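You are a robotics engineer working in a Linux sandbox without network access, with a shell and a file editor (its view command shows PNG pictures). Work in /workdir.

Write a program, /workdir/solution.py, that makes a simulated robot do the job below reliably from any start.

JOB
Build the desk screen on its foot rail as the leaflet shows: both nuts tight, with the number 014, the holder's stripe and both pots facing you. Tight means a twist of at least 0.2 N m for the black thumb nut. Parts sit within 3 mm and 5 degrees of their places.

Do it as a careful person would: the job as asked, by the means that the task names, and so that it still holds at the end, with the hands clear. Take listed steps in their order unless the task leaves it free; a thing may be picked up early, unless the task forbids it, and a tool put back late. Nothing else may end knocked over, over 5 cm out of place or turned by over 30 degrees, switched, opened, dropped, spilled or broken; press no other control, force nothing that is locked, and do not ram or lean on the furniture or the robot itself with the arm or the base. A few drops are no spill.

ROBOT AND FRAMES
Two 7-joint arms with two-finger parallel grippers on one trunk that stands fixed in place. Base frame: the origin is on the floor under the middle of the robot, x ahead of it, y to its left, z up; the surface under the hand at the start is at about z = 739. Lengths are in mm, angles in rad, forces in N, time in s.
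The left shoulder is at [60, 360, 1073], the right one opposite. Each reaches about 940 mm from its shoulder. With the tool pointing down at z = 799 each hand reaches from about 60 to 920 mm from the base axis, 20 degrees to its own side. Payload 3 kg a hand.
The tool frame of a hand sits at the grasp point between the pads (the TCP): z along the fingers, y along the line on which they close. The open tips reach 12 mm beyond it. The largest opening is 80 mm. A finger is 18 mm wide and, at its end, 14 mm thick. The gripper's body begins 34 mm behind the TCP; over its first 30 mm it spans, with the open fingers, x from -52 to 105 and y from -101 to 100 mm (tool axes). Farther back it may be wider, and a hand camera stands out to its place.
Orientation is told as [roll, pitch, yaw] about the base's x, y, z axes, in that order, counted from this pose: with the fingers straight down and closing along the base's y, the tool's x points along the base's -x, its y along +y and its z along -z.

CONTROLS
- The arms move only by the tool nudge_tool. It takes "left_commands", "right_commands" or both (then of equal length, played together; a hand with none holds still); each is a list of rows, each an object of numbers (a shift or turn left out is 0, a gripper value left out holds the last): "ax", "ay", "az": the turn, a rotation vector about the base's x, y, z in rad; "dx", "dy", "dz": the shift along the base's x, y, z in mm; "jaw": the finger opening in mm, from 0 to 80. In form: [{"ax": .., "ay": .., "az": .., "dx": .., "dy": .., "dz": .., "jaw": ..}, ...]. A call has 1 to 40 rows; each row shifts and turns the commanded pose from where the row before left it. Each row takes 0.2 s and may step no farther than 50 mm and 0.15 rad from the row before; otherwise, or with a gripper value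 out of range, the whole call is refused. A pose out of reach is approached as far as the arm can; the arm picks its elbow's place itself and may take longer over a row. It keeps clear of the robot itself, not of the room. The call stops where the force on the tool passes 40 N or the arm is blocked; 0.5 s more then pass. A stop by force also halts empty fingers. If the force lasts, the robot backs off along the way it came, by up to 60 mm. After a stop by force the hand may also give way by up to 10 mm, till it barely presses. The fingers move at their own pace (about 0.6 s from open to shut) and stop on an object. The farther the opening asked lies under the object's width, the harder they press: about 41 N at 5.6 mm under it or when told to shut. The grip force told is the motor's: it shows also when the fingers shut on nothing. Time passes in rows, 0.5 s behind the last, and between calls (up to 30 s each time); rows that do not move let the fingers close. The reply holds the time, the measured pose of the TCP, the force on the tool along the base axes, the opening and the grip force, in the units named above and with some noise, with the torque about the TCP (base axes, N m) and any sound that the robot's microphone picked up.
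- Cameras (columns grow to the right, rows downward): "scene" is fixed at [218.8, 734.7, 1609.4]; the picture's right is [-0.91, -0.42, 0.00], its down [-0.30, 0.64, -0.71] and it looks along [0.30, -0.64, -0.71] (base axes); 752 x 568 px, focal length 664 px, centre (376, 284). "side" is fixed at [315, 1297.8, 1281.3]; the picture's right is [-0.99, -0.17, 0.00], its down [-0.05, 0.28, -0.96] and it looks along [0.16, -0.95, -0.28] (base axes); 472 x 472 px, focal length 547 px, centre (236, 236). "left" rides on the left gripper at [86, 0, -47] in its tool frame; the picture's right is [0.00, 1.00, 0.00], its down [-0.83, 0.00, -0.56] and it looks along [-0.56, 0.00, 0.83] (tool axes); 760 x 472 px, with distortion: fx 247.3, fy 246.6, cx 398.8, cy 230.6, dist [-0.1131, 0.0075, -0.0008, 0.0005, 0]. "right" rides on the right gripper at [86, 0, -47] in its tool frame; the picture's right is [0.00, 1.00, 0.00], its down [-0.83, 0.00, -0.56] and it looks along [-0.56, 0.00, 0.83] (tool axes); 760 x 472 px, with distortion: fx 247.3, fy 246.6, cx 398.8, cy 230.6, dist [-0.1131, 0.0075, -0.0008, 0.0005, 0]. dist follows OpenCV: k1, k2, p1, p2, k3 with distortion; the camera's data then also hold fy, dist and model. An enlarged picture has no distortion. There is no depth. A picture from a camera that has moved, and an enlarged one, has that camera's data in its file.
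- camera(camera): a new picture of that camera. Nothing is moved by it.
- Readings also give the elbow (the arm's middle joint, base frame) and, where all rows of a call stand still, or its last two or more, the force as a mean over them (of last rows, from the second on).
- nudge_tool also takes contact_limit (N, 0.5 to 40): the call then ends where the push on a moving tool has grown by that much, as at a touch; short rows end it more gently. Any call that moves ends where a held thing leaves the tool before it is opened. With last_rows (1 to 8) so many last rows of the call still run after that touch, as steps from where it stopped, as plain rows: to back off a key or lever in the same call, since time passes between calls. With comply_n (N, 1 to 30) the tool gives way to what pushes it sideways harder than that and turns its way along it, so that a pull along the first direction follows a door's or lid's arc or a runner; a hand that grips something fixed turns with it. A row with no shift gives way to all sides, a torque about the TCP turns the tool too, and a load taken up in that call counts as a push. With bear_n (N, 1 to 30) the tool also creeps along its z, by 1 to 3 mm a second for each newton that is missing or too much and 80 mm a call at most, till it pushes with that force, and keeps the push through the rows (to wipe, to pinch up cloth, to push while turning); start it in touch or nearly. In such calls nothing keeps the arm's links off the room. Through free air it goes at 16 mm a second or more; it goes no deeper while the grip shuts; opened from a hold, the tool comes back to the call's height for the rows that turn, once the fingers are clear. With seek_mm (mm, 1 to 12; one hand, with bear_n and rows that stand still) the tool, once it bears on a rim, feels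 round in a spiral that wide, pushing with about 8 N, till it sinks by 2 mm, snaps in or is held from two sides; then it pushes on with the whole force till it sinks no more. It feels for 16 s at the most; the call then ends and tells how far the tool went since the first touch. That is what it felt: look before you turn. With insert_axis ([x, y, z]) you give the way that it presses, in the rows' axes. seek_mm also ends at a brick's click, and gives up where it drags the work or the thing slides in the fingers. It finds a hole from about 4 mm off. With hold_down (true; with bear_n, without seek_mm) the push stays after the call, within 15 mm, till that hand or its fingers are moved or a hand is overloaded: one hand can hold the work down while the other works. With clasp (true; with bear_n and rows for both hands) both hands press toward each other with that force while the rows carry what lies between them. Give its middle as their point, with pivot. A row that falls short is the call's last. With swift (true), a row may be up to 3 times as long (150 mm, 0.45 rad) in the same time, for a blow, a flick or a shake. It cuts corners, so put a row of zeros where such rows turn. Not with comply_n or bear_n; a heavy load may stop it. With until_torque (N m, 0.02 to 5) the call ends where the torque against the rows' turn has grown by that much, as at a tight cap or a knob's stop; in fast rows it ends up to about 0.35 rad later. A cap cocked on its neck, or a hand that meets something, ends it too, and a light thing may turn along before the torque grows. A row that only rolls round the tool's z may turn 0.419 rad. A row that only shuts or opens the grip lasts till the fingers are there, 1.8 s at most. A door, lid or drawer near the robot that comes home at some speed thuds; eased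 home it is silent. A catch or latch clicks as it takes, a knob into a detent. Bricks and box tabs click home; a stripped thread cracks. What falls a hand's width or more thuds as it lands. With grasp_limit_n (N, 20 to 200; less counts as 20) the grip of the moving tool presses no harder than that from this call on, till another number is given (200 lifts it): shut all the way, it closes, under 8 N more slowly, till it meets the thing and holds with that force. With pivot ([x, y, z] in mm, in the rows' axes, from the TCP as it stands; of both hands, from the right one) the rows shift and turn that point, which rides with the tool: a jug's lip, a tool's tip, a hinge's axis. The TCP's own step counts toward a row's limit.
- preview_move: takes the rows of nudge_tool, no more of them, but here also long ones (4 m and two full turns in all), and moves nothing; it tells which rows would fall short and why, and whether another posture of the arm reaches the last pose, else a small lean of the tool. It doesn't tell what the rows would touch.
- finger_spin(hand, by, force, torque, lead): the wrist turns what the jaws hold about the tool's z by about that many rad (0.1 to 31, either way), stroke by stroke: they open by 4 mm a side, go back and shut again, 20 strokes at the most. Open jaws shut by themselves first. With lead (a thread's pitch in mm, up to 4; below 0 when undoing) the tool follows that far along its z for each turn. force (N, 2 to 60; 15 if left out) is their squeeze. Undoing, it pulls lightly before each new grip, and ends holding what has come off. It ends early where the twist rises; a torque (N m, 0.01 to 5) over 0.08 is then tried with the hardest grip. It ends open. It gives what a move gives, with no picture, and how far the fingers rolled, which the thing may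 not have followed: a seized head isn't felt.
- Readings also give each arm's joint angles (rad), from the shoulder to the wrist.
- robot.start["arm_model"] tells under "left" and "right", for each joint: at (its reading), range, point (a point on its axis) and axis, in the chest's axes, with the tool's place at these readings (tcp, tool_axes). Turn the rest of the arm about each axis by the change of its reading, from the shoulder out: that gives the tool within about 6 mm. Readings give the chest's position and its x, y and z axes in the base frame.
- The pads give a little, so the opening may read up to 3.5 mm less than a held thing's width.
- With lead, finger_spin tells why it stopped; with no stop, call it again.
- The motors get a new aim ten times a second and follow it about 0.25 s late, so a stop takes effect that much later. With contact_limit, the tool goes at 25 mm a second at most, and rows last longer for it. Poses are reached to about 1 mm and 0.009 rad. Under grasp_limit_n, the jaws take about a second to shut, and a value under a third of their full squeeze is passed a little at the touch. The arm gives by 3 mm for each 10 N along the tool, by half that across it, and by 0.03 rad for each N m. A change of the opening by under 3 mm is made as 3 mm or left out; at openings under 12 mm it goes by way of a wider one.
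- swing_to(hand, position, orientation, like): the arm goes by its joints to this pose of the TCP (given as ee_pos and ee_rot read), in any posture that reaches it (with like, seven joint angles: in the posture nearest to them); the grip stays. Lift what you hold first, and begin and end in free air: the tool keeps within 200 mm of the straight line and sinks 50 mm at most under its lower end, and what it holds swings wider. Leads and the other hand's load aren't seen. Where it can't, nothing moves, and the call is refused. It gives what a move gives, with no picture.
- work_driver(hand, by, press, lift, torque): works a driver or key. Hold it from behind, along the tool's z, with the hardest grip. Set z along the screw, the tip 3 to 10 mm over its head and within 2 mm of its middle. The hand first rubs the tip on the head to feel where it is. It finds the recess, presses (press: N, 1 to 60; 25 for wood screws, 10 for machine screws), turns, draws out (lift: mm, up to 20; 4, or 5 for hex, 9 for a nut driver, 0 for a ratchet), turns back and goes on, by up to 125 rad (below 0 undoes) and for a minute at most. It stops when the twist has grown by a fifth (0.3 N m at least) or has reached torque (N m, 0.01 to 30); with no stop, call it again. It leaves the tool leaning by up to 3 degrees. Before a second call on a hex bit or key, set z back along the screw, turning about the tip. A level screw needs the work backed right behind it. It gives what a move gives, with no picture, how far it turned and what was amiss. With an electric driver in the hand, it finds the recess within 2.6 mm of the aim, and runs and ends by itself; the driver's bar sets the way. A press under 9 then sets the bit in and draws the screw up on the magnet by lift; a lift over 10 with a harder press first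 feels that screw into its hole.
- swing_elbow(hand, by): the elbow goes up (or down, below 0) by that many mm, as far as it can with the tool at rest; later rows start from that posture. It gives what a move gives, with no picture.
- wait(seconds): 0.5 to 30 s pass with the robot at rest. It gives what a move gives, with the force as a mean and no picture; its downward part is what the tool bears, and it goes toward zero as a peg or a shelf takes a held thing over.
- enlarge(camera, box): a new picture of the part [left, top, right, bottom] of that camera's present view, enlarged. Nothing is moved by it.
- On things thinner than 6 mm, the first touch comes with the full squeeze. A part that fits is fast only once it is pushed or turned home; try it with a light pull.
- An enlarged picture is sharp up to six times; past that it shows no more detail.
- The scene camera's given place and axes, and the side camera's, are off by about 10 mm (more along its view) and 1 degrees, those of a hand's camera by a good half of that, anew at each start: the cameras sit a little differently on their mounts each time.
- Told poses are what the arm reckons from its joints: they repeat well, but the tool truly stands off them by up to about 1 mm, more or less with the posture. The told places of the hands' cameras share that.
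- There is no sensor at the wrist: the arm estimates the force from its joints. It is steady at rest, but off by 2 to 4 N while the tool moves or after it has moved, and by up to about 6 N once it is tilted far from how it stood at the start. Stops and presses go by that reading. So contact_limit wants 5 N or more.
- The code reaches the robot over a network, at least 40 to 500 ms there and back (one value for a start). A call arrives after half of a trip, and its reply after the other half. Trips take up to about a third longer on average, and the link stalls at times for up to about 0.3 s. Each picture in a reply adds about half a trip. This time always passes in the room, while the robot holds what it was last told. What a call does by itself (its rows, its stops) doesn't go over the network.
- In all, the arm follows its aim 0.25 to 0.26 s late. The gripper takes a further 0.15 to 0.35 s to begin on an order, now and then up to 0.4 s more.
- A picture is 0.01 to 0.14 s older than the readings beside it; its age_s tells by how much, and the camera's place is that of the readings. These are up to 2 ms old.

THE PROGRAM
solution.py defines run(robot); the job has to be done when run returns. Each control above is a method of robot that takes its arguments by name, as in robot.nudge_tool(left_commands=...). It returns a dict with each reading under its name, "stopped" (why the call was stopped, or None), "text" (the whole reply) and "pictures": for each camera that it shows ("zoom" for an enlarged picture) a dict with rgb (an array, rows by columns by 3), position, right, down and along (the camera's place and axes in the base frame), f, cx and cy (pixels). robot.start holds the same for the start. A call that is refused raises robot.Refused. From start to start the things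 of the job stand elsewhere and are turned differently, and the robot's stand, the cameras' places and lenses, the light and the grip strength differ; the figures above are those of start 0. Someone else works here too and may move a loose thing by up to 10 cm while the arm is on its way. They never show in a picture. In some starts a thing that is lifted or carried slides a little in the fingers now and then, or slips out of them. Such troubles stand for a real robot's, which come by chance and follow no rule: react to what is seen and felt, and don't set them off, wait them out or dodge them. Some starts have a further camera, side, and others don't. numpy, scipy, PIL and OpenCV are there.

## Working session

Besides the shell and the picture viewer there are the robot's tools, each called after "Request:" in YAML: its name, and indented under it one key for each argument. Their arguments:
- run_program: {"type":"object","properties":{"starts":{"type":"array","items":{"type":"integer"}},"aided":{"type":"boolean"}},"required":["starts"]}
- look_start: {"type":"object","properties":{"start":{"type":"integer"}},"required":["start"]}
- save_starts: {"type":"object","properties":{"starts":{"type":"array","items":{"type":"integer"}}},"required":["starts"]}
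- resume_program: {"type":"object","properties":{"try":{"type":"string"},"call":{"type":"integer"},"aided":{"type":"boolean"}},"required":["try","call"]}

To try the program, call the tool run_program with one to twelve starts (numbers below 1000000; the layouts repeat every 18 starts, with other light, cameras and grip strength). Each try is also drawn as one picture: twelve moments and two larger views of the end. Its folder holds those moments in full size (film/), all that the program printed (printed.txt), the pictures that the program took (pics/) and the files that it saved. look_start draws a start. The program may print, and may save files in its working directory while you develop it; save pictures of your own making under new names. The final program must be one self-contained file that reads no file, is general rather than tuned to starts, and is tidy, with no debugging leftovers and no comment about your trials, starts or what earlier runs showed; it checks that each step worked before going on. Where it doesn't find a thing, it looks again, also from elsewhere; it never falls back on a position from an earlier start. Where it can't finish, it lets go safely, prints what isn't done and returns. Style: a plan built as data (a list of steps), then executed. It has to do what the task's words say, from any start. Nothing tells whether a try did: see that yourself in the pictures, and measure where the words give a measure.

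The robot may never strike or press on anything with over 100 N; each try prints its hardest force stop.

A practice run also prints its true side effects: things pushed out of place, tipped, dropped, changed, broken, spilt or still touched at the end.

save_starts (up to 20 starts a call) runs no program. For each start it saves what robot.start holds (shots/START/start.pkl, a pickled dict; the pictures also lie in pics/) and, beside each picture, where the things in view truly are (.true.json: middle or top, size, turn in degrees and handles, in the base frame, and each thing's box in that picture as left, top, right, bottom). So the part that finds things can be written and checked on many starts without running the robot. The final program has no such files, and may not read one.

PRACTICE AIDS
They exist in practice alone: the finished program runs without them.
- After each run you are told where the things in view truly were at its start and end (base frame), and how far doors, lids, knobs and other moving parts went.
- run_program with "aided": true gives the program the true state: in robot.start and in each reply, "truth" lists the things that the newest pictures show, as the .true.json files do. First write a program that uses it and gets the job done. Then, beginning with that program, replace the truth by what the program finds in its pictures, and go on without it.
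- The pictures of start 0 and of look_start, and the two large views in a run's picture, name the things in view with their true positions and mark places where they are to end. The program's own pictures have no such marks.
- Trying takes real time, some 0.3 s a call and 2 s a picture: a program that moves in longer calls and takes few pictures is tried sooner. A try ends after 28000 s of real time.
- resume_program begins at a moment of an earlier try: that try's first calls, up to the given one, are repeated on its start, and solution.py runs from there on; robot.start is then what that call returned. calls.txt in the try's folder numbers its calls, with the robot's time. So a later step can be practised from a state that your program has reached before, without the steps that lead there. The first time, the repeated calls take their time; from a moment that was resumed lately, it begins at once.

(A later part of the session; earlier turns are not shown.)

```bash
cd /workdir; cat dev/src/60_plan.py
```

```text
# ---------------------------------------------------------------- planning grips, ways and viewpoints

BACK = 45.0   # how far from a grip the hand begins to go straight in
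HOVER = 25.0  # how far over its seat a part is held to be looked at
LEAN = 0.45   # how far off its rest a part may be let go, where the hand can't tilt any farther
TRUNK = Boxes.spanning([(-150, -250, 0), (140, 250, 1700)])  # what the grippers and their loads keep out of
CHEST = Boxes.spanning([(-150, -130, 0), (100, 130, 1100)])  # what the arms' links keep out of
INLAND = np.array([(400, -560), (900, 560)])  # the corners of the area that is well inside the table's edges


def overhang(tools):
    """How far out toward the table's edges these poses are."""
    return np.linalg.norm(tools[..., :2, 3] - np.clip(tools[..., :2, 3], *INLAND), axis=-1)


@dataclass
class Carry:
    """One move of a part by one hand: to its seat, to a spot on the table or into the other hand."""
    part: Part
    hand: Hand
    grip: int
    goal: np.ndarray  # where it is let go
    rest: np.ndarray  # where it then comes to lie
    seats: bool
    cost: float
    next_grip: int = None  # the grip by which the other hand takes it over


class Planner:
    def __init__(self, world, hands):
        self.world, self.hands = world, hands
        self.random, self.all_grips, self.failed = np.random.default_rng(0), {}, []

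    def grips(self, part):
        if part.kind not in self.all_grips:
            self.all_grips[part.kind] = Grips(part.kind, part.shape, self.world.size)
        return self.all_grips[part.kind]

    def place_of(self, step):
        return self.world.foot.pose @ pose(self.world.size * np.array(step.place))

    def built(self, steps):
        """The boxes of the parts that those steps put in."""
        shapes = {part.kind: part.shape for part in self.world.parts}
        return Boxes.join(shapes[step.kind].boxes.at(self.place_of(step)) for step in steps)

    def in_place(self, part, step, slack=1.0):
        middle = pose(part.shape.middle)
        return part.kind == step.kind and any(max(np.divide(apart(T @ middle, self.place_of(step) @ middle), (4.2, 0.13))) < slack
                                              for T in like_poses(part.kind, part.pose))

    @contextmanager
    def attempt(self, hand, tool):
        """Remembers the hand's goal if it meets trouble, so that later plans differ."""
        self.failed.append((hand, tool))
        yield
        self.failed.pop()

    def _failures(self, hand, tools, near):
        """How often the hand has met trouble near each of these poses."""
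        return sum((np.abs(tools - tool) < (0.3, 0.3, 0.3, near)).all((1, 2)) for culprit, tool in self.failed if culprit is hand)

    def rate(self, part, poses, obstacles, rise=BACK, care=1.0):
        """The cost of taking or leaving the part at each pose with each hand and grip; endless where it can't be done."""
        grips, poses = self.grips(part), np.reshape(poses, (-1, 4, 4))
        tools = poses[:, None] @ grips.tools
        result = np.full((len(poses), len(self.hands), len(grips.tools)), np.inf)
        p, g = np.nonzero((tools[..., 2, 2] < -0.3) & (np.abs(tools[..., 2, 1]) < 0.75))
        tools, solid = tools[p, g], Boxes.join([obstacles, TRUNK])
        gaps = np.minimum(hands_at(tools, grips.widths[g] + 8, BACK).gaps(solid, 25.0),
                          hands_at(shifted(tools, rise * Z), grips.widths[g]).gaps(solid, 25.0)).reshape(-1, FINGERS + 4)
        fingers, body = gaps[:, :FINGERS].min(1) - 0.7, gaps[:, FINGERS:].min(1)
        lever = np.linalg.norm((tools[:, :3, 3] - transformed(poses[p], part.shape.middle[None])[:, 0])[:, :2], axis=1)
        cost = grips.costs[g] + care * (2 * np.arccos(np.minimum(-tools[:, 2, 2], 1)) ** 2 + lever / 120)
        cost += np.exp(-np.abs(fingers) / 2) + 8 * np.exp(-np.abs(body) / 3.5)
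        p, g, tools, cost = (item[(fingers > 0) & (body > 0)] for item in (p, g, tools, cost))
        for k, hand in enumerate(self.hands):
            joints, room = hand.chain.reach(tools)
            able = room > 0.05
            if able.any():
                ends = np.concatenate([tools[able], tools[able] @ pose(-BACK * Z), shifted(tools[able], rise * Z)])
                postures, room = hand.chain.solve(ends, np.tile(joints[able], (3, 1)), 8)
                solid = Boxes.join([obstacles, CHEST, self.hands[1 - k].parked.grown(45)])
                links = hand.chain.link_boxes(postures).gaps(solid, 25.0).reshape(3, able.sum(), -1).min((0, 2))
                room = room.reshape(3, -1).min(0)
                strain = 12 * np.maximum(0.4 - room, 0) ** 2 + 2 * np.exp(-np.abs(links) / 8)
                strain += 0.04 * (joints[able, 6] - Chain.EASY[6]) ** 2 + 0.3 * joints[able, 0] ** 2
                strain += 2 * self._failures(hand, tools[able], 15)
                result[p[able], k, g[able]] = np.where((room > 0.05) & (links > 0), cost[able] + strain, np.inf)
        return result.reshape(len(poses), len(self.hands) * len(grips.tools))

    def rate_pick(self, part, without=()):
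        """The costs of taking the part from where it is; endless if another loose part lies on it."""
        others = Boxes.join(other.boxes for other in self.world.loose if other not in (part, *without))
        lifted = part.shape.boxes.at([shifted(part.pose, rise * Z) for rise in (0, 10, 25, BACK)])
        gaps = lifted.gaps(others).reshape(4, -1).min(1)
        covered = gaps.min() < min(gaps[0], 0) - 4
        return self.rate(part, part.pose, self.world.obstacles((part, *without))) + (np.inf if covered else 0)

    def rate_seat(self, part, step, without=()):
        """The costs of seating the part when the step's turn has come; endless if a loose part is in its way."""
        place, rise = self.place_of(step), step.depth * self.world.size + HOVER
        others = Boxes.join(other.boxes for other in self.world.loose if other not in (part, *without))
        blocked = part.shape.boxes.at([shifted(place, up * Z) for up in np.linspace(0, rise, 6)]).gaps(others).min() < 1.5
        obstacles = Boxes.join([self.world.obstacles((part, *without)), self.built(PLAN[:PLAN.index(step)])])
        costs = self.rate(part, like_poses(part.kind, place), obstacles, rise, care=2.0)
        tools = self.grips(part).tools
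        unfit = np.abs(tools[:, :2, 2:]).max((1, 2)) > 0.1 if part.kind == "nut" else np.abs(tools[:, 2, 1]) > 0.1
        costs[:, np.tile(unfit, len(self.hands))] = np.inf
        return costs + (np.inf if blocked else 0)

    def spots(self, part, count):
        """Poses for the part on bare stretches of the table, and what speaks against each."""
        world, shape, found = self.world, part.shape, []
        others = Boxes.join([self.built(PLAN), world.leaflets] + [other.boxes for other in world.known if other is not part])
        heights = others.corners()[..., 2] - world.table
        room = CELL * ndimage.distance_transform_edt(world.bare & ~footprint(others[heights.min(1) < 50]))
        ups = (Z, *RESTS.get(part.kind, FACES)) if part.pose[2, 2] < 0.8 else (Z,)
        for up in ups:
            rest = resting(shape, up, 0, (0, 0), world.table)
            tall, height = footprint(others[heights.max(1) > 42]), 2 * np.abs(up) @ shape.hull.half[0]
            for other in world.loose:
                tall[cells_of(other.middle)] |= other is not part and height > 42
            yaws = self.random.uniform(-np.pi, np.pi, 16000)
            yaws[::2] = rotvec(world.foot.pose[:3, :3])[2] + np.round(yaws[::2] * 4 / np.pi) * np.pi / 4
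            poses = np.tile(np.eye(4), (len(yaws), 1, 1))
            poses[:, :3, :3] = Rotation.from_rotvec(np.outer(yaws, Z)).as_matrix()
            poses[:, :2, 3] = places = self.random.uniform((330, -520), (800, 520), (len(yaws), 2))
            corners = apply(rest, shape.hull.corners()[0])
            outline = np.unique(np.linspace(corners[:, None], corners, 9)[..., :2].reshape(-1, 2).round(), axis=0)
            clear = room[cells_of(outline @ poses[:, :2, :2].transpose(0, 2, 1) + places[:, None])].min(1)
            open_air = CELL * ndimage.distance_transform_edt(~tall)[cells_of(places)]
            against = np.maximum(1 - clear / 40, 0) * 2 + np.maximum(1 - open_air / 140, 0) * 4
            against += np.linalg.norm((places - (520, 0)) / (400, 1000), axis=1)
            against += tippy(shape, rest) * (1 + np.abs(places[:, 1]) / 300)
            rank = np.where(clear > 12, against + self.random.random(len(yaws)), np.inf)
            for _ in range(min(count // len(ups), np.isfinite(rank).sum())):
                k = rank.argmin()
                found.append((poses[k] @ rest, against[k]))
                rank += 1.5 * np.exp(-np.linalg.norm(places - places[k], axis=1) / 60)
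                rank[k] = np.inf
        return np.reshape([T for T, _ in found], (-1, 4, 4)), np.array([against for _, against in found])

    def leaning(self, part, rest):
        """The part raised on one of its lower edges, so little that it settles back into that rest."""
        axes = rest[:3, :3].T[np.abs(rest[2, :3]) < 0.05]
        T = twisted(rest, apply(rest, part.shape.middle), self.random.choice(axes) * self.random.choice(SIDES) * LEAN)
        return rest if tippy(part.shape, rest) else shifted(T, (self.world.table - lowest(part.shape, T)) * Z)

    def route(self, part, step, aside=False, lean=False):
        """The first carry of the best series that brings the part to its seat; with aside, by way of the table."""
        holders = [hand for hand in self.hands if hand.load is part]
        count = len(self.grips(part).tools)
        if holders:
            start = np.full((1, len(self.hands) * count), np.inf)
            start[0, self.hands.index(holders[0]) * count + holders[0].grip] = 0
        else:
            start = self.rate_pick(part)
        if not np.isfinite(start.min()):
            return None
        places, ends = like_poses(part.kind, self.place_of(step)), self.rate_seat(part, step, self.world.loose if aside else ())
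        rests, against = np.zeros((0, 4, 4)), np.zeros(0)
        if aside or (start + ends).min() > start.min() + ends.min() + 4 or holders and not np.isfinite(ends.min()):
            rests, against = self.spots(part, (60 if part.kind == "nut" else 150) * (1 + 2 * lean))
        obstacles = Boxes.join([self.world.obstacles([part]), self.built(PLAN[:PLAN.index(step)]).grown(5)])
        goals = np.reshape([self.leaning(part, rest) if lean else rest for rest in rests], (-1, 4, 4))
        taking = np.concatenate([start, self.rate(part, rests, obstacles), ends])
        leaving = np.concatenate([start, self.rate(part, goals, obstacles), ends]) if lean else taking
        tolls = np.r_[np.inf, against, np.zeros(len(ends))] + 3
        edges = np.array([(row + leaving).min(1) for row in taking]) + tolls
        seats = slice(1 + len(rests), None)
        if aside or holders:
            edges[1:, seats] = np.minimum(edges[1:, seats], 40)
        if aside:
            edges[0, seats] = np.inf
        ahead = np.r_[np.full(1 + len(rests), np.inf), np.zeros(len(ends))]
        for _ in range(3):
            ahead = np.minimum(ahead, (edges + ahead).min(1))
        node = (edges[0] + ahead).argmin()
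        if not np.isfinite(edges[0, node] + ahead[node]):
            if not lean and part.kind not in LONG:
                return self.route(part, step, aside, lean=True)
            return None if aside else self.handover(part, start[0], (leaving + (tolls + ahead)[:, None]).min(0))
        hand, grip = divmod((taking[0] + leaving[node]).argmin(), count)
        return Carry(part, self.hands[hand], grip, [*goals, *places][node - 1], [*rests, *places][node - 1],
                     node > len(rests), edges[0, node] + ahead[node])

    def handover(self, part, before, after):
        """A carry into the other hand, given what each hand and grip costs before and after that."""
        grips, pairs = self.grips(part), []
        for first, second in itertools.product(np.argsort(before)[:40], np.argsort(after)[:40]):
            (giver, a), (taker, b) = divmod(first, len(grips.tools)), divmod(second, len(grips.tools))
            if giver != taker and np.isfinite(before[first] + after[second]):
                one, other = (hands_at(grips.tools[[k]], grips.widths[k] + 12, BACK) for k in (a, b))
                gap = one.gaps(other, 60.0).min()
                pairs += [(before[first] + after[second] + 12 * np.exp(-gap / 12), giver, a, b)] * int(gap > 3)
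        for cost, giver, a, b in sorted(pairs)[:12]:
            goal = self._meeting(part, grips.tools[[b, a] if giver else [a, b]])
            if goal is not None:
                return Carry(part, self.hands[giver], a, goal, None, False, cost, b)

    def _meeting(self, part, grasps):
        """A pose for the part in free air where the left and the right hand can hold it together like that, or None."""
        turns = Rotation.random(20000, self.random).as_matrix()
        easy = [unit((0.3, -0.8 * hand.side, -1)) for hand in self.hands]
        strain = sum(np.arccos(np.clip(turns @ grasp[:3, 2] @ way, -1, 1)) ** 2 for grasp, way in zip(grasps, easy))
        places = self.random.uniform((340, -250, 180), (600, 250, 450), (300, 3)) + self.world.table * Z
        order, obstacles = np.argsort(strain)[:len(places)], self.world.obstacles([part])
        poses = np.array([pose(place, R) @ pose(-part.shape.middle) for place, R in zip(places, turns[order])])
        costs, postures = strain[order] + places[:, 2] / 400, []
        for hand, grasp in zip(self.hands, grasps):
            joints, room = hand.chain.reach(poses @ grasp)
            costs += np.where(room > 0.2, 2 * self._failures(hand, poses @ grasp, 80) - 3 * np.minimum(room, 0.6), np.inf)
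            postures.append(joints)
        for k in np.argsort(costs)[:np.isfinite(costs).sum()]:
            links = [hand.chain.link_boxes(joints[[k]]) for hand, joints in zip(self.hands, postures)]
            left, right = (Boxes.join([arm, hands_at(poses[[k]] @ grasp, OPEN, BACK)]) for arm, grasp in zip(links, grasps))
            load = part.shape.boxes.at(poses[k])
            pairs = (links[0], right), (links[1], left), (Boxes.join([left, right, load]), obstacles), (load, TRUNK)
            if min(a.gaps(b, 50.0).min() for a, b in pairs) > 40:
                return poses[k]

    def blocker(self, part, step):
        """The loose part that keeps this one from being taken or from being seated, if there is one."""
        others = [other for other in self.world.loose if other is not part]
        for costs, place in ((lambda gone: self.rate_pick(part, gone), part.pose),
                             (lambda gone: self.rate_seat(part, step, gone), self.place_of(step))):
            if not np.isfinite(costs(()).min()):
                others.sort(key=lambda other: other.boxes.gaps(part.shape.hull.at(place), 300.0).min())
                for count, other in enumerate(others):
                    if np.isfinite(costs(others[:count + 1]).min()):
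                        return other

    def _slides(self, part, obstacles):
        """Free shifts of the part over the table to where it can be gripped even if it turns a little, the best first."""
        shifts = np.array([length * turn(k * np.pi / 12 * Z) @ X for k in range(24) for length in (30, 60, 100)])
        poses = [shifted(part.pose, share * shift) for shift in shifts for share in np.linspace(0, 1.1, 12)]
        gaps = part.shape.boxes.at(poses).gaps(obstacles[1:]).reshape(len(shifts), 12, -1).min(2)
        free = (gaps.min(1) > np.minimum(gaps[:, 0] - 0.5, 4)) & (gaps[:, -1] > 4)
        shifts = shifts[free & ndimage.binary_dilation(self.world.bare, iterations=3)[cells_of(part.middle + shifts)]]
        if not len(shifts):
            return []
        poses = [shifted(twisted(part.pose, part.middle, yaw * Z), shift) for shift in shifts for yaw in (-0.3, 0, 0.3)]
        costs = np.minimum(np.sort(self.rate(part, poses, obstacles))[:, :8], 12).reshape(len(shifts), -1).mean(1)
        return shifts[np.argsort(costs + np.linalg.norm(shifts, axis=1) / 150)]

    def drag(self, part):
        """A hand, its pose with the shut fingertips on top of the part, and a shift that draws the part into the open."""
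        obstacles, half, axes = self.world.obstacles([part]), part.shape.boxes.half[0], part.pose[:3, :3]
        top = part.middle + Z * np.min(half / (np.abs(axes[2]) + 1e-9))
        yaws = rotvec(self.world.foot.pose[:3, :3])[2] + np.arange(16) * np.pi / 8
        turns = [pointing(yaw, pitch) for yaw in yaws for pitch in np.linspace(-0.52, 1.04, 13)]
        for lead, shift in itertools.product((0, 1), self._slides(part, obstacles)[:20]):
            spot = top + lead * axes @ (np.sign(shift @ axes) * np.maximum(half - 11, 0) * (np.abs(axes[2]) < 0.5))
            tools = np.array([pose(spot - R @ (-9 * np.sign(R[2, 0].round(2)), 0, 12), R) for R in turns])
            path = np.concatenate([shifted(tools, share * shift + rise * Z) for share in (0, 0.3, 0.7, 1) for rise in (0, BACK)])
            gaps = hands_at(path, 2).gaps(Boxes.join([obstacles, TRUNK]), 8.0).reshape(8, len(tools), -1).min((0, 2))
            costs = []
            for hand in self.hands:
                joints, room = hand.chain.solve(path, np.tile(hand.chain.reach(tools)[0], (8, 1)), 10)
                links = hand.chain.link_boxes(joints).gaps(obstacles, 10.0).reshape(8, len(tools), -1).min((0, 2))
                room = room.reshape(8, -1).min(0)
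                cost = 4 * tools[:, 2, 2] - gaps / 4 - 4 * np.minimum(room, 0.4) + 2 * self._failures(hand, tools, 15)
                costs.append(np.where((gaps > 1.5) & (links > 5) & (room > 0.05), cost, np.inf))
            if np.isfinite(np.min(costs)):
                hand, tool = divmod(np.argmin(costs), len(tools))
                return self.hands[hand], tools[tool], shift
        return None, None, None

    def shut_in(self, part, step):
        """Whether the step will make the part so hard to take that it is better put elsewhere first."""
        bare = self.world.obstacles(self.world.loose)
        now, then = (self.rate(part, part.pose, Boxes.join([bare, self.built(steps).grown(2)])) for steps in ([], [step]))
        if not np.isfinite(now.min()):
            return step.kind == "panel" and apply(inverse(self.world.foot.pose), part.middle)[1] > 0
        if then.min() < now.min() + 1:
            return False
        ends = self.rate_seat(part, LAST_STEP[part.kind], self.world.loose)
        return (then + ends).min() > now.min() + ends.min() + 3

    def _clearance(self, hand, tools, joints, obstacles, opening=None):
        boxes = [hands_at(tools, opening or hand.width)]
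        if hand.load:
            boxes.append(hand.load.shape.boxes.at(tools @ inverse(hand.grasp)))
        gaps = [some.gaps(Boxes.join([obstacles, TRUNK]), 32.0) for some in boxes]
        gaps.append(hand.chain.link_boxes(joints).gaps(Boxes.join([obstacles, CHEST.grown(-30)]), 32.0))
        return np.min([gap.reshape(len(tools), -1).min(1) for gap in gaps], axis=0)

    def _around(self, hand):
        """What a hand has to keep clear of on its way."""
        world = self.world.obstacles([hand.load])
        return Boxes.join([world, world[0].grown(28)] + [other.boxes.grown(25) for other in self.hands if other is not hand])

    def _exits(self, hand, T, joints, obstacles, margin, opening=None):
        """Places in free air that the tool reaches from T in a straight line: (effort, pose, posture)."""
        inward, exits = unit((hand.chain.shoulder - T[:3, 3]) * (1, 1, 0)), []
        lengths = np.arange(0, 421, 20)
        for way in np.unique(unit([Z, 2 * Z + inward, -T[:3, 2], Z + 2 * inward]).round(1), axis=0):
            tools = np.array([shifted(T, length * way) for length in lengths])
            postures, room = hand.chain.solve(tools, np.tile(joints, (len(tools), 1)), 10)
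            gaps = self._clearance(hand, tools, postures, obstacles, opening)
            free = np.logical_and.accumulate((lengths == 0) | (room >= 0.02) & (gaps > min(gaps[0] - 1, 6)))
            efforts = lengths * (1.5 - way[2] / 2) + 4 * bool(hand.load) * overhang(tools)
            exits += [(efforts[k], tools[k], postures[k]) for k in np.nonzero(free & (gaps > margin))[0][::3]]
        return exits

    def cornered(self, hand):
        """Whether no straight line is seen to lead the hand out into free air."""
        return not self._exits(hand, hand.aim, hand.joints, self._around(hand), 8)

    def way(self, hand, goal, opening=None):
        """A way to the goal through free air: the tool's poses and the postures at its stages, or None."""
        (posture,), (room,) = hand.chain.reach(goal[None])
        obstacles, limits = self._around(hand), hand.chain.limits
        for margin in (30, 18, 8) if room >= 0 else ():
            pairs = itertools.product(self._exits(hand, hand.aim, hand.joints, obstacles, margin),
                                      self._exits(hand, goal, posture, obstacles, margin, opening))
            pairs = sorted(pairs, key=lambda pair: pair[0][0] + pair[1][0] + apart(pair[0][1], pair[1][1])[0])
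            plain = itertools.product((np.zeros(7), -0.5 * np.eye(7)[1]), pairs[:30] + pairs[30::4])
            detours = self.random.normal(size=(150, 7)) * np.outer(np.linspace(0.2, 0.7, 150), (1, 1, 0.5, 1, 0.5, 0.7, 0))
            for detour, ((_, first, a), (_, last, b)) in (*plain, *zip(detours, itertools.cycle(pairs[::3]))):
                count = 2 + int((np.abs(b - a) + 2 * np.abs(detour)) @ (30, 30, 30, 25, 15, 15, 10))
                postures = np.linspace(a, b, count) + np.outer(np.sin(np.linspace(0, np.pi, count)), detour)
                tools = hand.chain.forward(postures)[0]
                if hand.load and margin > 8 and overhang(tools).max() > overhang(tools[[0, -1]]).max() + 15:
                    continue
                if ((postures >= limits[:, 0]) & (postures <= limits[:, 1])).all() and all(
                        self._clearance(hand, tools[::n], postures[::n], obstacles, opening).min() > margin - 4 for n in (7, 1)):
                    tools[0], tools[-1] = first, last
                    stages = np.unique(np.linspace(0, count - 1, 2 + count // 45 + 3 * detour.any()).astype(int))
                    return list(zip(tools[stages], postures[stages]))

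    def viewpoints(self, hand, subject, earlier):
        """Tool poses from which the hand's camera adds the most to the earlier views of the subject, the best first."""
        tools = []
        for yaw, dip, distance in itertools.product(np.arange(-7, 9) * np.pi / 8, np.linspace(0.15, 1.2, 5), (190, 270, 370, 500)):
            R, sight = pointing(yaw, min(0, dip - 0.75)), distance * turn(yaw * Z) @ turn(dip * Y) @ X
            tools.append(pose(subject.points.mean(0) - sight - R @ hand.mount[:3, 3], R))
        tools = np.array(tools)
        joints, room = hand.chain.reach(tools)
        free = (room > 0.15) & (self._clearance(hand, tools, joints, self._around(hand), OPEN) > 24)
        if not free.any():
            return []
        tools, joints = tools[free], joints[free]
        score = subject.worth(tools @ hand.mount, [view.camera for view in earlier]) + self.random.uniform(0, 0.1, len(tools))
        score -= 0.12 * np.abs(joints - hand.joints).max(1) + self._failures(hand, tools, 60)
        return tools[np.argsort(-score)[:np.isfinite(score).sum()]]
```

```bash
cd /workdir; grep -n "c3[5-9][0-9]\|c4[0-5][0-9]" runs/032_start57/log.txt | sed 's/  */ /g' | cut -c1-200 | head -60
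```

```text
101:[ 661 c364] search merit 0.62 n 867 [ 0. 0.3 0.2 -1.6 -2.1 -1.9] err(-0.8 0.5 -0.4|-0 0)
102:[ 661 c364] sight off 0.8 err(-0.8 0.5 -0.4|-0 0) shifts [-0.4 -0.6 -0.2] [ 2. 0.6 -0.4] [ 0.1 -0.3 0.3] o024
103:[ 663 c365] bring True [ 0.6 0.6 -0.1 0.4 -4.7 0. ] F [ 0.6 -1.7 -1.8] M [260. 190. -40.]
104:[ 673 c371] bring True [-0.4 -0.2 -0.1 0.4 2.3 1. ] F [ 1.8 -0.8 -2.1] M [140. 260. 70.]
105:[ 674 c372] bring True [-0.4 -0.6 0.5 0.4 2.3 1. ] F [ 2. -1. -1.8] M [220. 240. 0.]
106:[ 676 c373] bring True [-0.3 -0.1 -0.1 -1.6 2.3 1. ] F [ 2. -0.1 -2.9] M [110. 300. 60.]
107:[ 676 c374] search merit 0.73 n 81 [ 0. -0.1 -0.1 0. -1.5 0.9] ERR(-0.8 0.6 31.6|-0 0)
108:[ 676 c374] search merit 0.73 n 81 [ 0. 0. 0.4 -0. 1.7 -0.1] err(-1.1 0.7 0.1|-0 0)
109:[ 676 c374] hangs_back 1.2 o025
110:[ 682 c375] bring True [ 0.6 0.3 -0.3 0.4 -5.7 1. ] F [ 1. -0.4 -2.6] M [170. 120. -30.]
111:[ 683 c376] bring True [-0.3 -0.5 4. -1.6 1.3 -1. ] F [0. 1.5 3.5] M [ 70. 270. 40.]
112:[ 683 c376] slide_in True [-0.3 -0.5 1. -1.6 1.3 -1. ]
113:[ 687 c378] MOVE top rail real 812 cpu 84
114:[ 705 c389] study top rail merit 0.62 [-0.1 0.3 1. -1.6 0.2 -1. ] low 0.9 err(-0.9 1.1 0.4|0 0) o026
115:[ 705 c389] CARRY top rail: top rail from [492. 148. 743.] left w28.1 tilt 0>0 at [97. 0. 15.] cost 7.6 SEAT
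116:[ 713 c393] search merit 0.82 n 337 [ 0.3 0.4 -0.1 -0. 0.9 0.8] err(-0.5 0.9 0.3|0 0)
117:[ 719 c397] took w 27.8 F [-0.6 -1.3 -0.5] o027
118:[ 742 c411] search merit 0.17 n 463 [-0.1 -0.4 0.7 0.4 3.5 1.5] ERR(9.7 28.3 68.0|-11 -41)
119:[ 742 c411] search merit 0.17 n 463 [ 0.1 -0.5 0.8 0.3 3.7 1.7] ERR(9.6 28.1 68.1|-11 -41)
120:[ 742 c411] search merit 0.29 n 992 [ -0.8 -3. -68.8 -6.9 -3.3 9.9] ERR(7.2 29.1 -1.5|-10 -42)
121:[ 742 c411] sight off 69.9 ERR(7.2 29.1 -1.5|-10 -42) shifts [ 0. -0. -0.] [-2.8 0.1 -0.6] o028
122:[ 752 c412] stop nudge_tool left stopped in row 6 (left hand): the held thing left the tool; the commanded pose is now the F [ 1.4 -0.2 -2.6] M [130. 320. -40.] w 0.0 
123:[ 752 c412] PRINT top rail: the top rail has slipped out of the fingers
124:[ 753 c413] stop nudge_tool left None F [ 1. -0.3 -2.6] M [130. 140. 20.] w 24.1 heard: thud
125:[ 796 c444] survey o029 size 1.074 table 734.9 [True, True] tol:54[639 -4] nut:62[ 613 -331] nut:57[ 636 -136] cup!0 cay:39[ 497 -163] hor:35[422 22] ti4:36[401 303] ti0:35[412 234] ti1:28[423 170
```

```bash
cd /workdir; sed -n 125,150p runs/032_start57/log.txt | sed 's/  */ /g' | cut -c1-260; sed -n 1,3p runs/032_start57/log.txt | cut -c1-600
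```

```text
[ 796 c444] survey o029 size 1.074 table 734.9 [True, True] tol:54[639 -4] nut:62[ 613 -331] nut:57[ 636 -136] cup!0 cay:39[ 497 -163] hor:35[422 22] ti4:36[401 303] ti0:35[412 234] ti1:28[423 170] pod:43[864 -43] tid:53[412 233] hot:33[453 6]
[ 841 c466] survey o030 size 1.074 table 734.9 [True, True] tol:51[639 -4] nut:63[ 612 -331] nut:57[ 636 -136] cup!0 cay:37[ 497 -163] hor:34[422 22] ti4:36[402 303] ti0:37[413 233] ti1:28[423 170] pod:42[864 -43] tid:55[412 233] hot:35[453 6]
[ 885 c488] survey o031 size 1.074 table 734.9 [True, True] tol:53[639 -4] nut:63[ 612 -331] nut:57[ 636 -136] cup!0 cay:40[ 497 -162] hor:34[422 22] ti4:37[402 303] ti0:31[412 233] ti1:26[423 170] pod:43[863 -43] tid:56[412 233] hot:35[453 6]
[ 885 c488] MOVE top rail real 1008 cpu 143
[ 920 c499] study top rail merit 0.51 [-0.3 0.7 -0. 0. 0. 1.4] low -0.0 err(-0.7 0.7 -0.5|-0 0) o032
[ 920 c499] CARRY top rail: top rail from [639. -3. 742.] right w28.1 tilt 0>0 at [172. 0. 15.] cost 8.5 SEAT
[ 930 c504] search merit 0.83 n 366 [ 0.1 -0.1 0.5 0. -2.1 -1.1] err(-0.7 0.5 -0.1|-0 0)
[ 938 c508] took w 27.8 F [-0.3 -1.7 -0.2] o033
[ 961 c524] search merit 0.29 n 1016 [ -1.3 -0.7 16.1 -2.4 110.1 -4.5] ERR(9.8 67.3 145.7|-11 -43)
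[ 961 c524] search merit 0.35 n 1681 [ 1. -1.1 -38.3 -2.6 -66.6 -3.7] ERR(8.8 65.1 91.4|-11 -46)
[ 961 c524] search merit 0.56 n 462 [ -2.7 -1.8 -165.1 -0.2 179.1 -6. ] ERR(5.1 68.8 -35.4|-11 -39)
[ 961 c524] sight off 208.1 ERR(5.1 68.8 -35.4|-11 -39) shifts [-1.8 -1.6 -0.9] [-4.7 -2.2 -0.1] [ 0.1 -0.3 0.3] o034
[ 990 c525] stop nudge_tool right None F [-0.9 -1.8 -2.5] M [130. 360. 40.] w 30.0 right hand out of reach, approached as far as the arm can: row 15 (row 15: the arm is stretched; short by 9.0 mm and 0.0 rad)
[ 990 c525] bring False [ -1.7 0.3 -75.8 8.3 79. -9.6] F [-0.9 -1.8 -2.5] M [130. 360. 40.]
[1010 c540] search merit 0.46 n 1267 [ 5.2 -0.2 -23.7 -6.1 -25.6 -6.8] ERR(-0.4 86.5 -50.2|-11 -62)
[1010 c540] search merit 0.38 n 1386 [ 3.4 -2.5 7.1 -11. -75.8 -6.2] ERR(-2.8 85.4 -19.3|-11 -65)
[1010 c540] search merit 0.60 n 843 [ 10.4 -1.5 -87.8 -1.5 -87.6 -5.4] ERR(-1.2 86.2 -114.5|-11 -64)
[1010 c540] sight off 109.5 ERR(-1.2 86.2 -114.5|-11 -64) shifts [-1. -1.1 0.2] [-3.8 -0.7 0.2] [-0.8 -0.5 0. ] o035
[1035 c541] stop nudge_tool right None F [-0.3 0.1 -3.4] M [-140. 530. 230.] w 29.6 right hand out of reach, approached as far as the arm can: row 1 (row 1: the arm is stretched; short by 6.0 mm and 0.0 rad)
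[1035 c541] bring False [ 2.7 -2.6 -163.2 7.2 -8.6 -9.2] F [-0.3 0.1 -3.4] M [-140. 530. 230.]
[1052 c553] search merit 0.47 n 697 [ 1.7 3. -5.5 -0.8 2.4 8.2] ERR(0.2 85.3 -121.0|-9 -64)
[1052 c553] search merit 0.47 n 683 [ 4.8 2.8 -6.7 -0.2 9.6 7.3] ERR(0.5 82.1 -122.1|-9 -65)
[1052 c553] search merit 0.47 n 627 [ 0.8 1.3 -6.4 -0.1 8.1 0.3] ERR(-1.6 85.8 -121.9|-10 -65)
[1052 c553] sight off 8.5 ERR(-1.6 85.8 -121.9|-10 -65) shifts [-2.2 -0.7 -0.1] [-1.1 -0.8 -0.3] [-0. -0. 0.] o036
[1066 c554] stop nudge_tool right None F [-0.7 -1.5 -3.9] M [170. 780. 240.] w 28.9 right hand out of reach, approached as far as the arm can: row 1 (row 1: the arm is stretched; short by 5.0 mm and 0.0 rad)
[1066 c554] bring False [ 3.8 -5.2 -166.7 1.1 -0.5 -9.5] F [-0.7 -1.5 -3.9] M [170. 780. 240.]
[  33 c27] survey o000 size 1.074 table 734.9 [True, True] tol:45[492 148] pol:41[569 151] nut:61[ 613 -330] nut:58[ 640 -131] cup:47[ 609 -216] cay:38[ 497 -162] pal:57[563 486] pal:63[533 555] pot:44[744  40] pot:29[682  -4] hor:39[630  11] ti4:32[402 302] ti0:30[412 234] ti1:24[422 170] pod:45[864 -43] tid:58[412 233] hot:36[454   8]
[  33 c27] MOVE left post real 214 cpu 36
[  76 c35]   study post merit 0.68 [  0.2  -0.    0.    0.    0.  -19.8] low 0.0 err(-0.4 0.7 -0.9|-1 0) o001
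```

View /workdir/runs/032_start57/film.png

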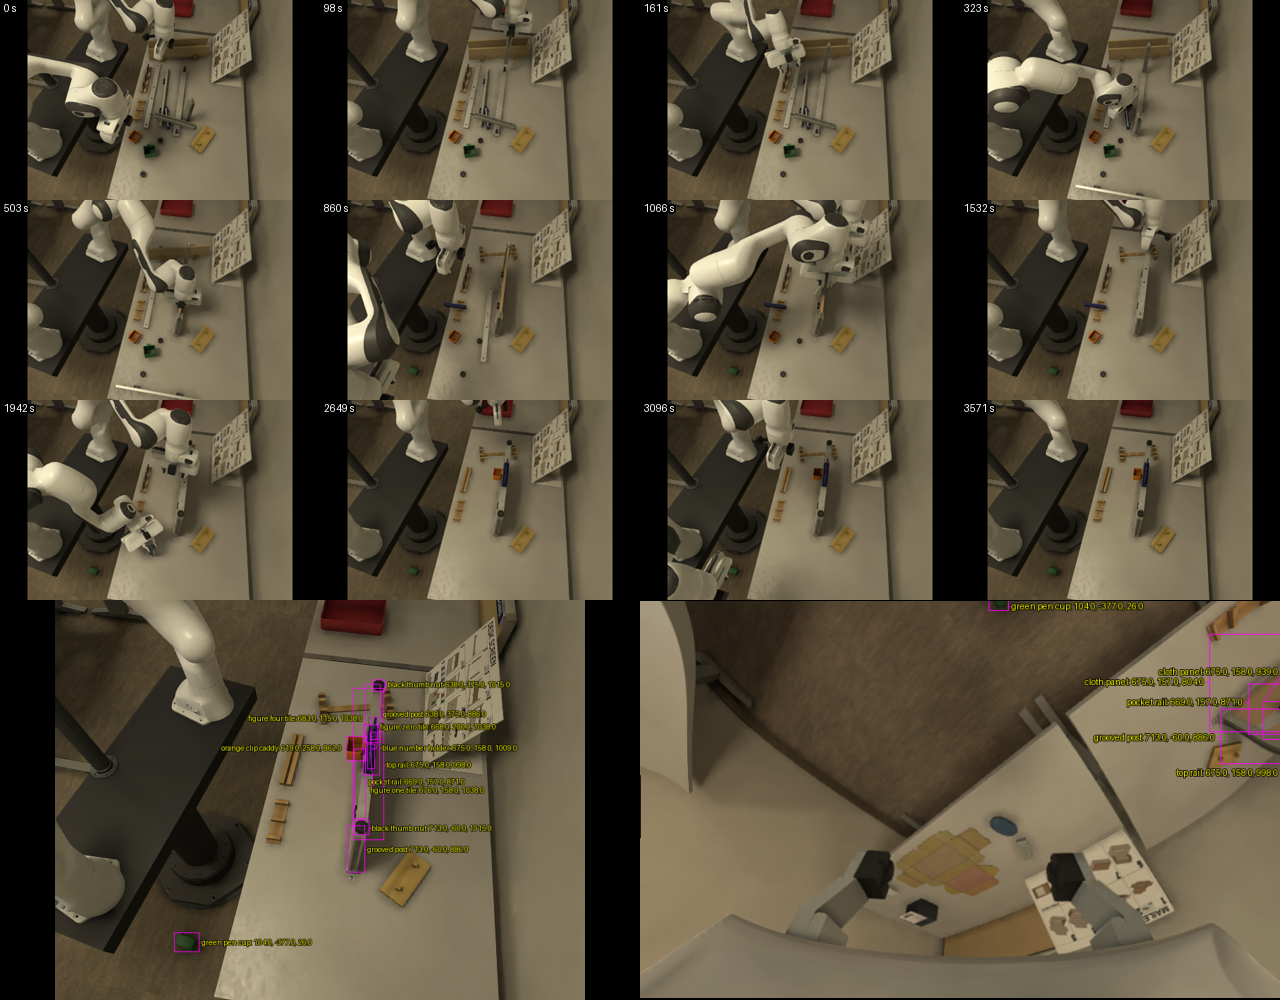

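View /workdir/runs/032_start57/o028_sighttoprail.jpg

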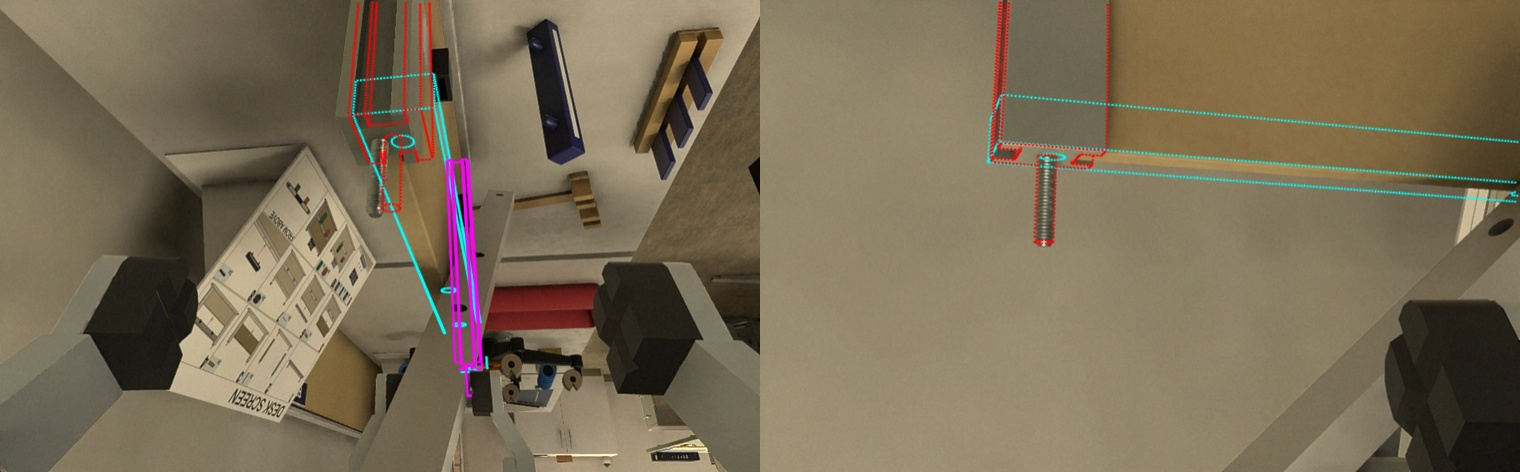

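```bash
cd /workdir; cat dev/src/27_grips.py dev/src/26_steps.py; sed -n 150,200p runs/032_start57/log.txt | grep -v "search" | sed 's/  */ /g' | cut -c1-200
```

```text
# ---------------------------------------------------------------- the gripper and its grips

DOWN = np.diag([-1.0, 1.0, -1.0])  # the tool's axes at zero roll, pitch and yaw
OPEN = 80.0
FINGERS = 6  # how many of the hand's boxes are the fingers'


def pointing(yaw, pitch=0.0):
    return turn(yaw * Z) @ turn(pitch * Y) @ DOWN


def hand_boxes(opening):
    """The gripper in its tool frame: the fingers, then its body, its plug, its camera and its flange."""
    fingers = [((-half, k * (opening / 2 + inner), z0), (half, k * (opening / 2 + outer), z1)) for k in SIDES
               for half, inner, outer, z0, z1 in ((9, 0, 14.5, -6, 12), (9.5, 6, 20.5, -14, -6), (10.5, 11, 26, -34, -14))]
    return Boxes.spanning(fingers + [((-31, -102, -100), (31, 102, -34)), ((-53, -17, -80), (-31, 17, -34)),
                                     ((31, -18, -85), (108, 18, -36)), ((-48, -90, -160), (48, 90, -100))])


def hands_at(tools, openings, swept=0.0):
    """The gripper's boxes at many poses and openings, drawn out backward by swept."""
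    shut = hand_boxes(0)
    boxes = Boxes(shut.middle - swept / 2 * Z, shut.axes, shut.half + swept / 2 * Z).at(tools)
    spread = np.multiply.outer(np.broadcast_to(openings, len(tools)) / 2, np.sign(shut.middle[:, 1]))
    boxes.middle += (spread[..., None] * tools[:, None, :3, 1]).reshape(-1, 3)
    return boxes


def pinches(kind, size):
    """Where the pads can take a kind of part: (closing axis, width, the points between the pads, cost, the
    number of directions round that axis from which the hand may come)."""
    if kind == "post":
        spots = [z * Z for z in (214, 217, 195, 150, 110, 60, 15)]
        return [(Y, 24, spots, 0, 16), (X, 32, spots[2:], 0.6, 16)]
    if kind == "nut":
        turns = [turn(k * np.pi / 18 * Z) for k in range(18)]
        return ([(x, 27, [12 * Z], 0, 16) for x, _, _ in turns[::3]] + [(Z, 16, [8 * Z], 1, 16)]
                + [(x, 27, [5 * Z], 1, 16) for x, _, _ in turns[::6]]
                + [(x, 27, [z * Z + k * 3 * y for z in (12, 18) for k in SIDES], 1.5, 1) for x, y, _ in turns])
    if kind in TILES:
        spots = [z * Z for z in (40, 26, 12)]
        return [(Y, 6 / size, spots, 0, 16), (X, 2 * TILES[kind][1], spots, 1, 16), (Z, 52, spots[1:2], 1, 16)]
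    if kind in POTS:
        z = POTS[kind][1] - 10
        return [(X, 56, [(0, -9, z)], 0, 64), (X, 56, [(0, 0, z), (0, 9, z)], 0, 32), (Y, 52, [(0, 4, z)], 0.6, 16),
                (Y, 2.7, [(0, -20.55, z)], 1.5, 16), (X, 2.7, [(k * 26.65, 0, z) for k in SIDES], 1.5, 16),
                (X, 56, [10 * Z, (z + 10) / 2 * Z], 0.6, 16)]
    width, height, z, places = {"panel": (12.1, PANEL_TOP, 77, (45, 90, 160)), "holder": (23.8, HOLDER_TOP, 8, (22, 56)),
                                "pocket rail": (12, POCKET_RAIL_TOP, 19, (35, 68, 150)),
                                "top rail": (26.2, TOP_RAIL_TOP, 7, (45, 90, 160))}[kind]
    spots = [(x, 0, z) for x in (0, *places, *-np.array(places))]
    core = [(x, 0, height / 2) for x, _, _ in spots]
    return ([(Y, width, spots, 0, 16)] + [(Z, height, core, 0.3, 16)] * (height < 60)
            + [(np.cross(up, X), 25.6, core, 2, 16) for up in ON_PEGS if kind == "holder"])


class Grips:
    """The ways to hold a part: the tool's poses in its frame, the widths between the pads and what each costs."""

    PAD, PAD_AHEAD = 9.0, 3.0  # half a pad's side, and how far its middle lies beyond the TCP

    def __init__(self, kind, shape, size):
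        rows, half = [], shape.boxes.half[0]
        deepest = half - np.clip(0.4 * half, 1.2, 3.5) * (1, 1, kind != "nut")
        for axis, width, spots, cost, count in pinches(kind, size):
            angles = np.linspace(-np.pi, np.pi, count, endpoint=False)
            for spot, angle, side in itertools.product(size * np.array(spots), angles, SIDES):
                way = turn(angle * axis) @ (X if axis[2] else Z)
                toward = np.sign(way) * (np.abs(way) > 0.6) * (axis == 0)
                tip = (spot - shape.middle) * toward + self.PAD * (abs(np.cos(angle)) + abs(np.sin(angle)))
                spot = spot - toward * np.maximum(tip - deepest, 0)
                rows.append((pose(spot - self.PAD_AHEAD * way, frame(way, side * axis)), size * width, cost))
        tools, widths, costs = map(np.array, zip(*rows))
        pad = np.mgrid[-8:9:2, 0:1, -8:9:2].reshape(3, -1).T + self.PAD_AHEAD * Z
        borne = np.min([[shape.filled(apply(tool, pad + k * (width / 2 - 0.8) * Y)).mean() for k in SIDES]
                        for tool, width in zip(tools, widths)], axis=1)
        keep = (borne > (0.05 if kind in TILES else 0.15)) & [self._clears(shape, tool, width) for tool, width in zip(tools, widths)]
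        self.tools, self.widths, self.costs = tools[keep], widths[keep], (costs + 1.5 * (1 - borne) ** 2)[keep]

    @staticmethod
    def _clears(shape, tool, width):
        hand = hand_boxes(width + 2)
        fingers = hand.middle[:FINGERS, None] + hand.half[:FINGERS, None] * np.mgrid[-1:1:5j, -1:1:3j, -1:1:5j].reshape(3, -1).T
        return not shape.filled(apply(tool, fingers.reshape(-1, 3))).any() and hand[FINGERS:].at(tool).gaps(shape.boxes).min() > 2


def like_poses(kind, T):
    """The poses in which a part looks and fits as it does in that one."""
    count = 12 if kind == "nut" else 2 if kind in ("post", "panel", "top rail") else 1
    return np.array([T @ pose(R=turn(2 * np.pi * k / count * Z)) for k in range(count)])
# ---------------------------------------------------------------- the plan: the leaflet's steps in their order

@dataclass(frozen=True)
class Step:
    name: str
    kind: str     # the part that goes in
    place: tuple  # where it ends, from the middle of the foot rail's underside
    seat: str     # the part that takes it
    depth: float  # how far it slides down into or onto that part
    joints: tuple = ((0, 0, 0),)  # its points that meet the seat first
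    ahead: float = 0.0  # how far in front of its place it comes down, till the joints nearly meet


def both_ends(x):
    return (-x, 0, 0), (x, 0, 0)


DECK = RAIL_TOP + POST_TOP + TOP_RAIL_TOP
PLAN = [
    Step("left post", "post", (-SPIGOT_X, 0, RAIL_TOP), "foot rail", SPIGOT_TOP - RAIL_TOP),
    Step("right post", "post", (SPIGOT_X, 0, RAIL_TOP), "foot rail", SPIGOT_TOP - RAIL_TOP),
    Step("lower panel", "panel", (0, 0, RAIL_TOP), "post", POST_TOP, both_ends(195)),
    Step("pocket rail", "pocket rail", (0, 0, RAIL_TOP + PANEL_TOP), "post", POST_TOP - PANEL_TOP, both_ends(195)),
    Step("upper panel", "panel", (0, 0, RAIL_TOP + PANEL_TOP + POCKET_RAIL_TOP), "post",
         POST_TOP - PANEL_TOP - POCKET_RAIL_TOP, both_ends(195)),
    Step("top rail", "top rail", (0, 0, RAIL_TOP + POST_TOP), "post", STUD_TOP - POST_TOP, both_ends(SPIGOT_X)),
    Step("left nut", "nut", (-SPIGOT_X, 0, DECK), "top rail", STUD_TOP - POST_TOP - TOP_RAIL_TOP),
    Step("right nut", "nut", (SPIGOT_X, 0, DECK), "top rail", STUD_TOP - POST_TOP - TOP_RAIL_TOP),
    Step("holder", "holder", (0, 0, DECK), "top rail", PEG_LENGTH, ((0, 0, -PEG_LENGTH),)),
    *[Step(kind, kind, (x, 0, DECK + SLOT_FLOOR), "holder", HOLDER_TOP - SLOT_FLOOR) for kind, (x, _) in TILES.items()],
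    *[Step(kind, kind, (x, -39.7, RAIL_TOP + PANEL_TOP + POCKET_TOP + 4 - top), "pocket rail", HOOK - 4,
           ((0, 28.3, top - HOOK),), ahead=9) for kind, (x, top, _) in POTS.items()],
]
LAST_STEP = {step.kind: step for step in PLAN}
[1066 c554] bring False [ 3.8 -5.2 -166.7 1.1 -0.5 -9.5] F [-0.7 -1.5 -3.9] M [170. 780. 240.]
[1067 c555] swing left dt 1.5 err 0.17
[1075 c560] stop nudge_tool right None F [-2.3 -2.6 -3.7] M [230. 500. 160.] w 28.9 right hand out of reach, approached as far as the arm can: row 2 (row 2: the arm is stretched; short by 6.0 mm and 0
[1075 c560] bring False [ 3.9 -4.5 -143.4 7.1 3.6 -9.9] F [-2.3 -2.6 -3.7] M [230. 500. 160.]
[1075 c561] hangs_back 0.9 o037
[1079 c562] stop nudge_tool right None F [-3.4 -2.8 -2.5] M [160. 340. 170.] w 28.9 right hand out of reach, approached as far as the arm can: row 4 (row 4: the arm is stretched; short by 3.0 mm and 0
[1079 c562] bring False [ 5.8 -4.8 -100.7 12. -0.4 -6.5] F [-3.4 -2.8 -2.5] M [160. 340. 170.]
[1079 c562] slide_in True [ 5.8 -4.8 -103.7 12. -0.4 -6.5]
[1080 c563] stop nudge_tool right None F [ 1. -2.7 -0.8] M [360. 180. 80.] w 52.9 heard: thud
[1082 c564] stop nudge_tool right None F [ 0.5 -3.2 -0.7] M [310. 130. 0.] w 52.9 right hand out of reach, approached as far as the arm can: row 1 (row 1: the arm is stretched; short by 9.0 mm and 0.0
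[1082 c564] PRINT top rail: the right arm stopped: fell short
[1121 c592] survey o038 size 1.074 table 734.9 [True, True] tol:55[583 -8] nut:65[ 635 -136] nut:64[ 613 -331] cup!0 cay:40[ 497 -163] hor:35[423 22] ti4:31[402 303] ti0:32[413 234] ti1:24[423 170] po
[1163 c614] survey o039 size 1.074 table 734.9 [True, True] tol:54[583 -8] nut:65[ 635 -136] nut:64[ 612 -331] cup!0 cay:41[ 497 -162] hor:34[422 22] ti4:36[402 303] ti0:31[412 233] ti1:23[422 170] po
[1207 c636] survey o040 size 1.074 table 734.9 [True, True] tol:52[583 -8] nut:64[ 635 -137] nut:62[ 612 -331] cup!0 cay:40[ 497 -163] hor:35[423 22] ti4:35[402 303] ti0:34[413 233] ti1:27[423 170] po
[1207 c636] MOVE top rail real 1377 cpu 259
[1242 c647] study top rail merit 0.58 [-0.8 0.6 -0. 0. -0. 0.6] low 0.0 ERR(-0.5 0.8 -0.5|-0 -180) o041
[1242 c647] CARRY top rail: top rail from [583. -7. 742.] left w28.1 tilt 0>0 at [48. 0. 15.] cost 5.9 SEAT
[1269 c661] took w 28.1 F [-0.1 -0.6 -0.1] o042
[1293 c677] sight off 26.0 ERR(-0.8 1.1 -0.6|-0 -170) shifts [-0.6 0.7 -0.6] [-0.3 1. -0.3] [ 0.2 -0.3 0.6] o043
[1312 c678] bring True [ 0.1 -0.4 1.1 7.4 0.7 4.5] F [-0.4 0.1 -3.4] M [ -10. -130. -70.]
[1315 c680] swing right dt 1.5 err 0.13
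[1328 c690] sight off 1.4 ERR(-1.1 1.1 0.1|0 -180) shifts [-0.5 0.4 -0.1] [-0.5 1.2 0. ] [ 0.3 -0. 0.5] o044
[1330 c691] bring True [-0.3 0.5 -1. -7. 4.6 -1.7] F [-0.2 -0.4 -1.8] M [ 40. 50. -50.]
[1341 c697] bring True [ 0.4 0.5 0.9 1.9 2.6 -2.5] F [ 0.5 -1.1 -1.4] M [ 50. -20. -10.]
[1342 c698] bring True [-0.1 0.4 -0.9 1.9 -0.4 -0.5] F [ 0.5 -1.7 -2.1] M [ 200. 20. -100.]
[1344 c699] bring True [-0.5 -0.3 0.5 1.9 -0.4 -2.5] F [ 0. 0.3 -2.8] M [-80. 60. 100.]
[1344 c700] hangs_back 0.0 o045
[1346 c701] bring True [-0.1 -0. -0.4 1.9 -2.4 4.5] F [ 0.6 0.1 -3.2] M [-60. 0. -50.]
[1348 c702] bring True [-0.1 -0.3 2.9 -5. 2.5 2.1] F [1.2 0.1 2.2] M [ 260. 80. -120.]
[1348 c702] slide_in True [-0.1 -0.3 -0.1 -5. 2.5 2.1]
[1351 c704] MOVE left nut real 1533 cpu 282
[1381 c719] study nut merit 0.59 [ 0.3 -0.9 0. 0. -0. -2.8] low 0.0 err(-1.0 1.4 -0.5|0 0) o046
[1381 c719] CARRY left nut: nut from [ 635. -136. 745.] left w29.0 tilt 0>0 at [-0. 0. 16.] cost 8.5 SEAT
[1408 c734] took w 29.2 F [ 0.3 -0.6 -0.2] o047
[1420 c739] swing left dt 2.6 err 0.12
[1435 c750] sight off 1.7 err(-1.7 0.1 -0.2|0 0) shifts [ 0.9 0.2 -0.4] [1. 0.7 0.3] [ 0.7 0.6 -0.5] [-1.1 0. -0. ] [0.3 0.1 0.1] [-1.1 -0.9 0. ] o048
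[1437 c751] bring True [ 0.2 0.2 -0.3 -5.7 -7.5 -3.4] F [ 1. -0.6 -0.6] M [230. 130. -90.]
[1446 c757] bring True [ 0.8 -0.7 -0.5 -2.9 5.6 3.8] F [ 0. -0.6 -0.2] M [230. 30. -60.]
[1447 c758] bring True [-0.2 0.6 0.3 1.1 -1.3 -2.4] F [ 0.1 -1.2 0.1] M [230. 50. -10.]
[1450 c759] bring True [ 0.2 -0.3 -0.3 2.8 -0.3 -2.4] F [-0.2 -0.6 -0.4] M [260. 20. 0.]
```

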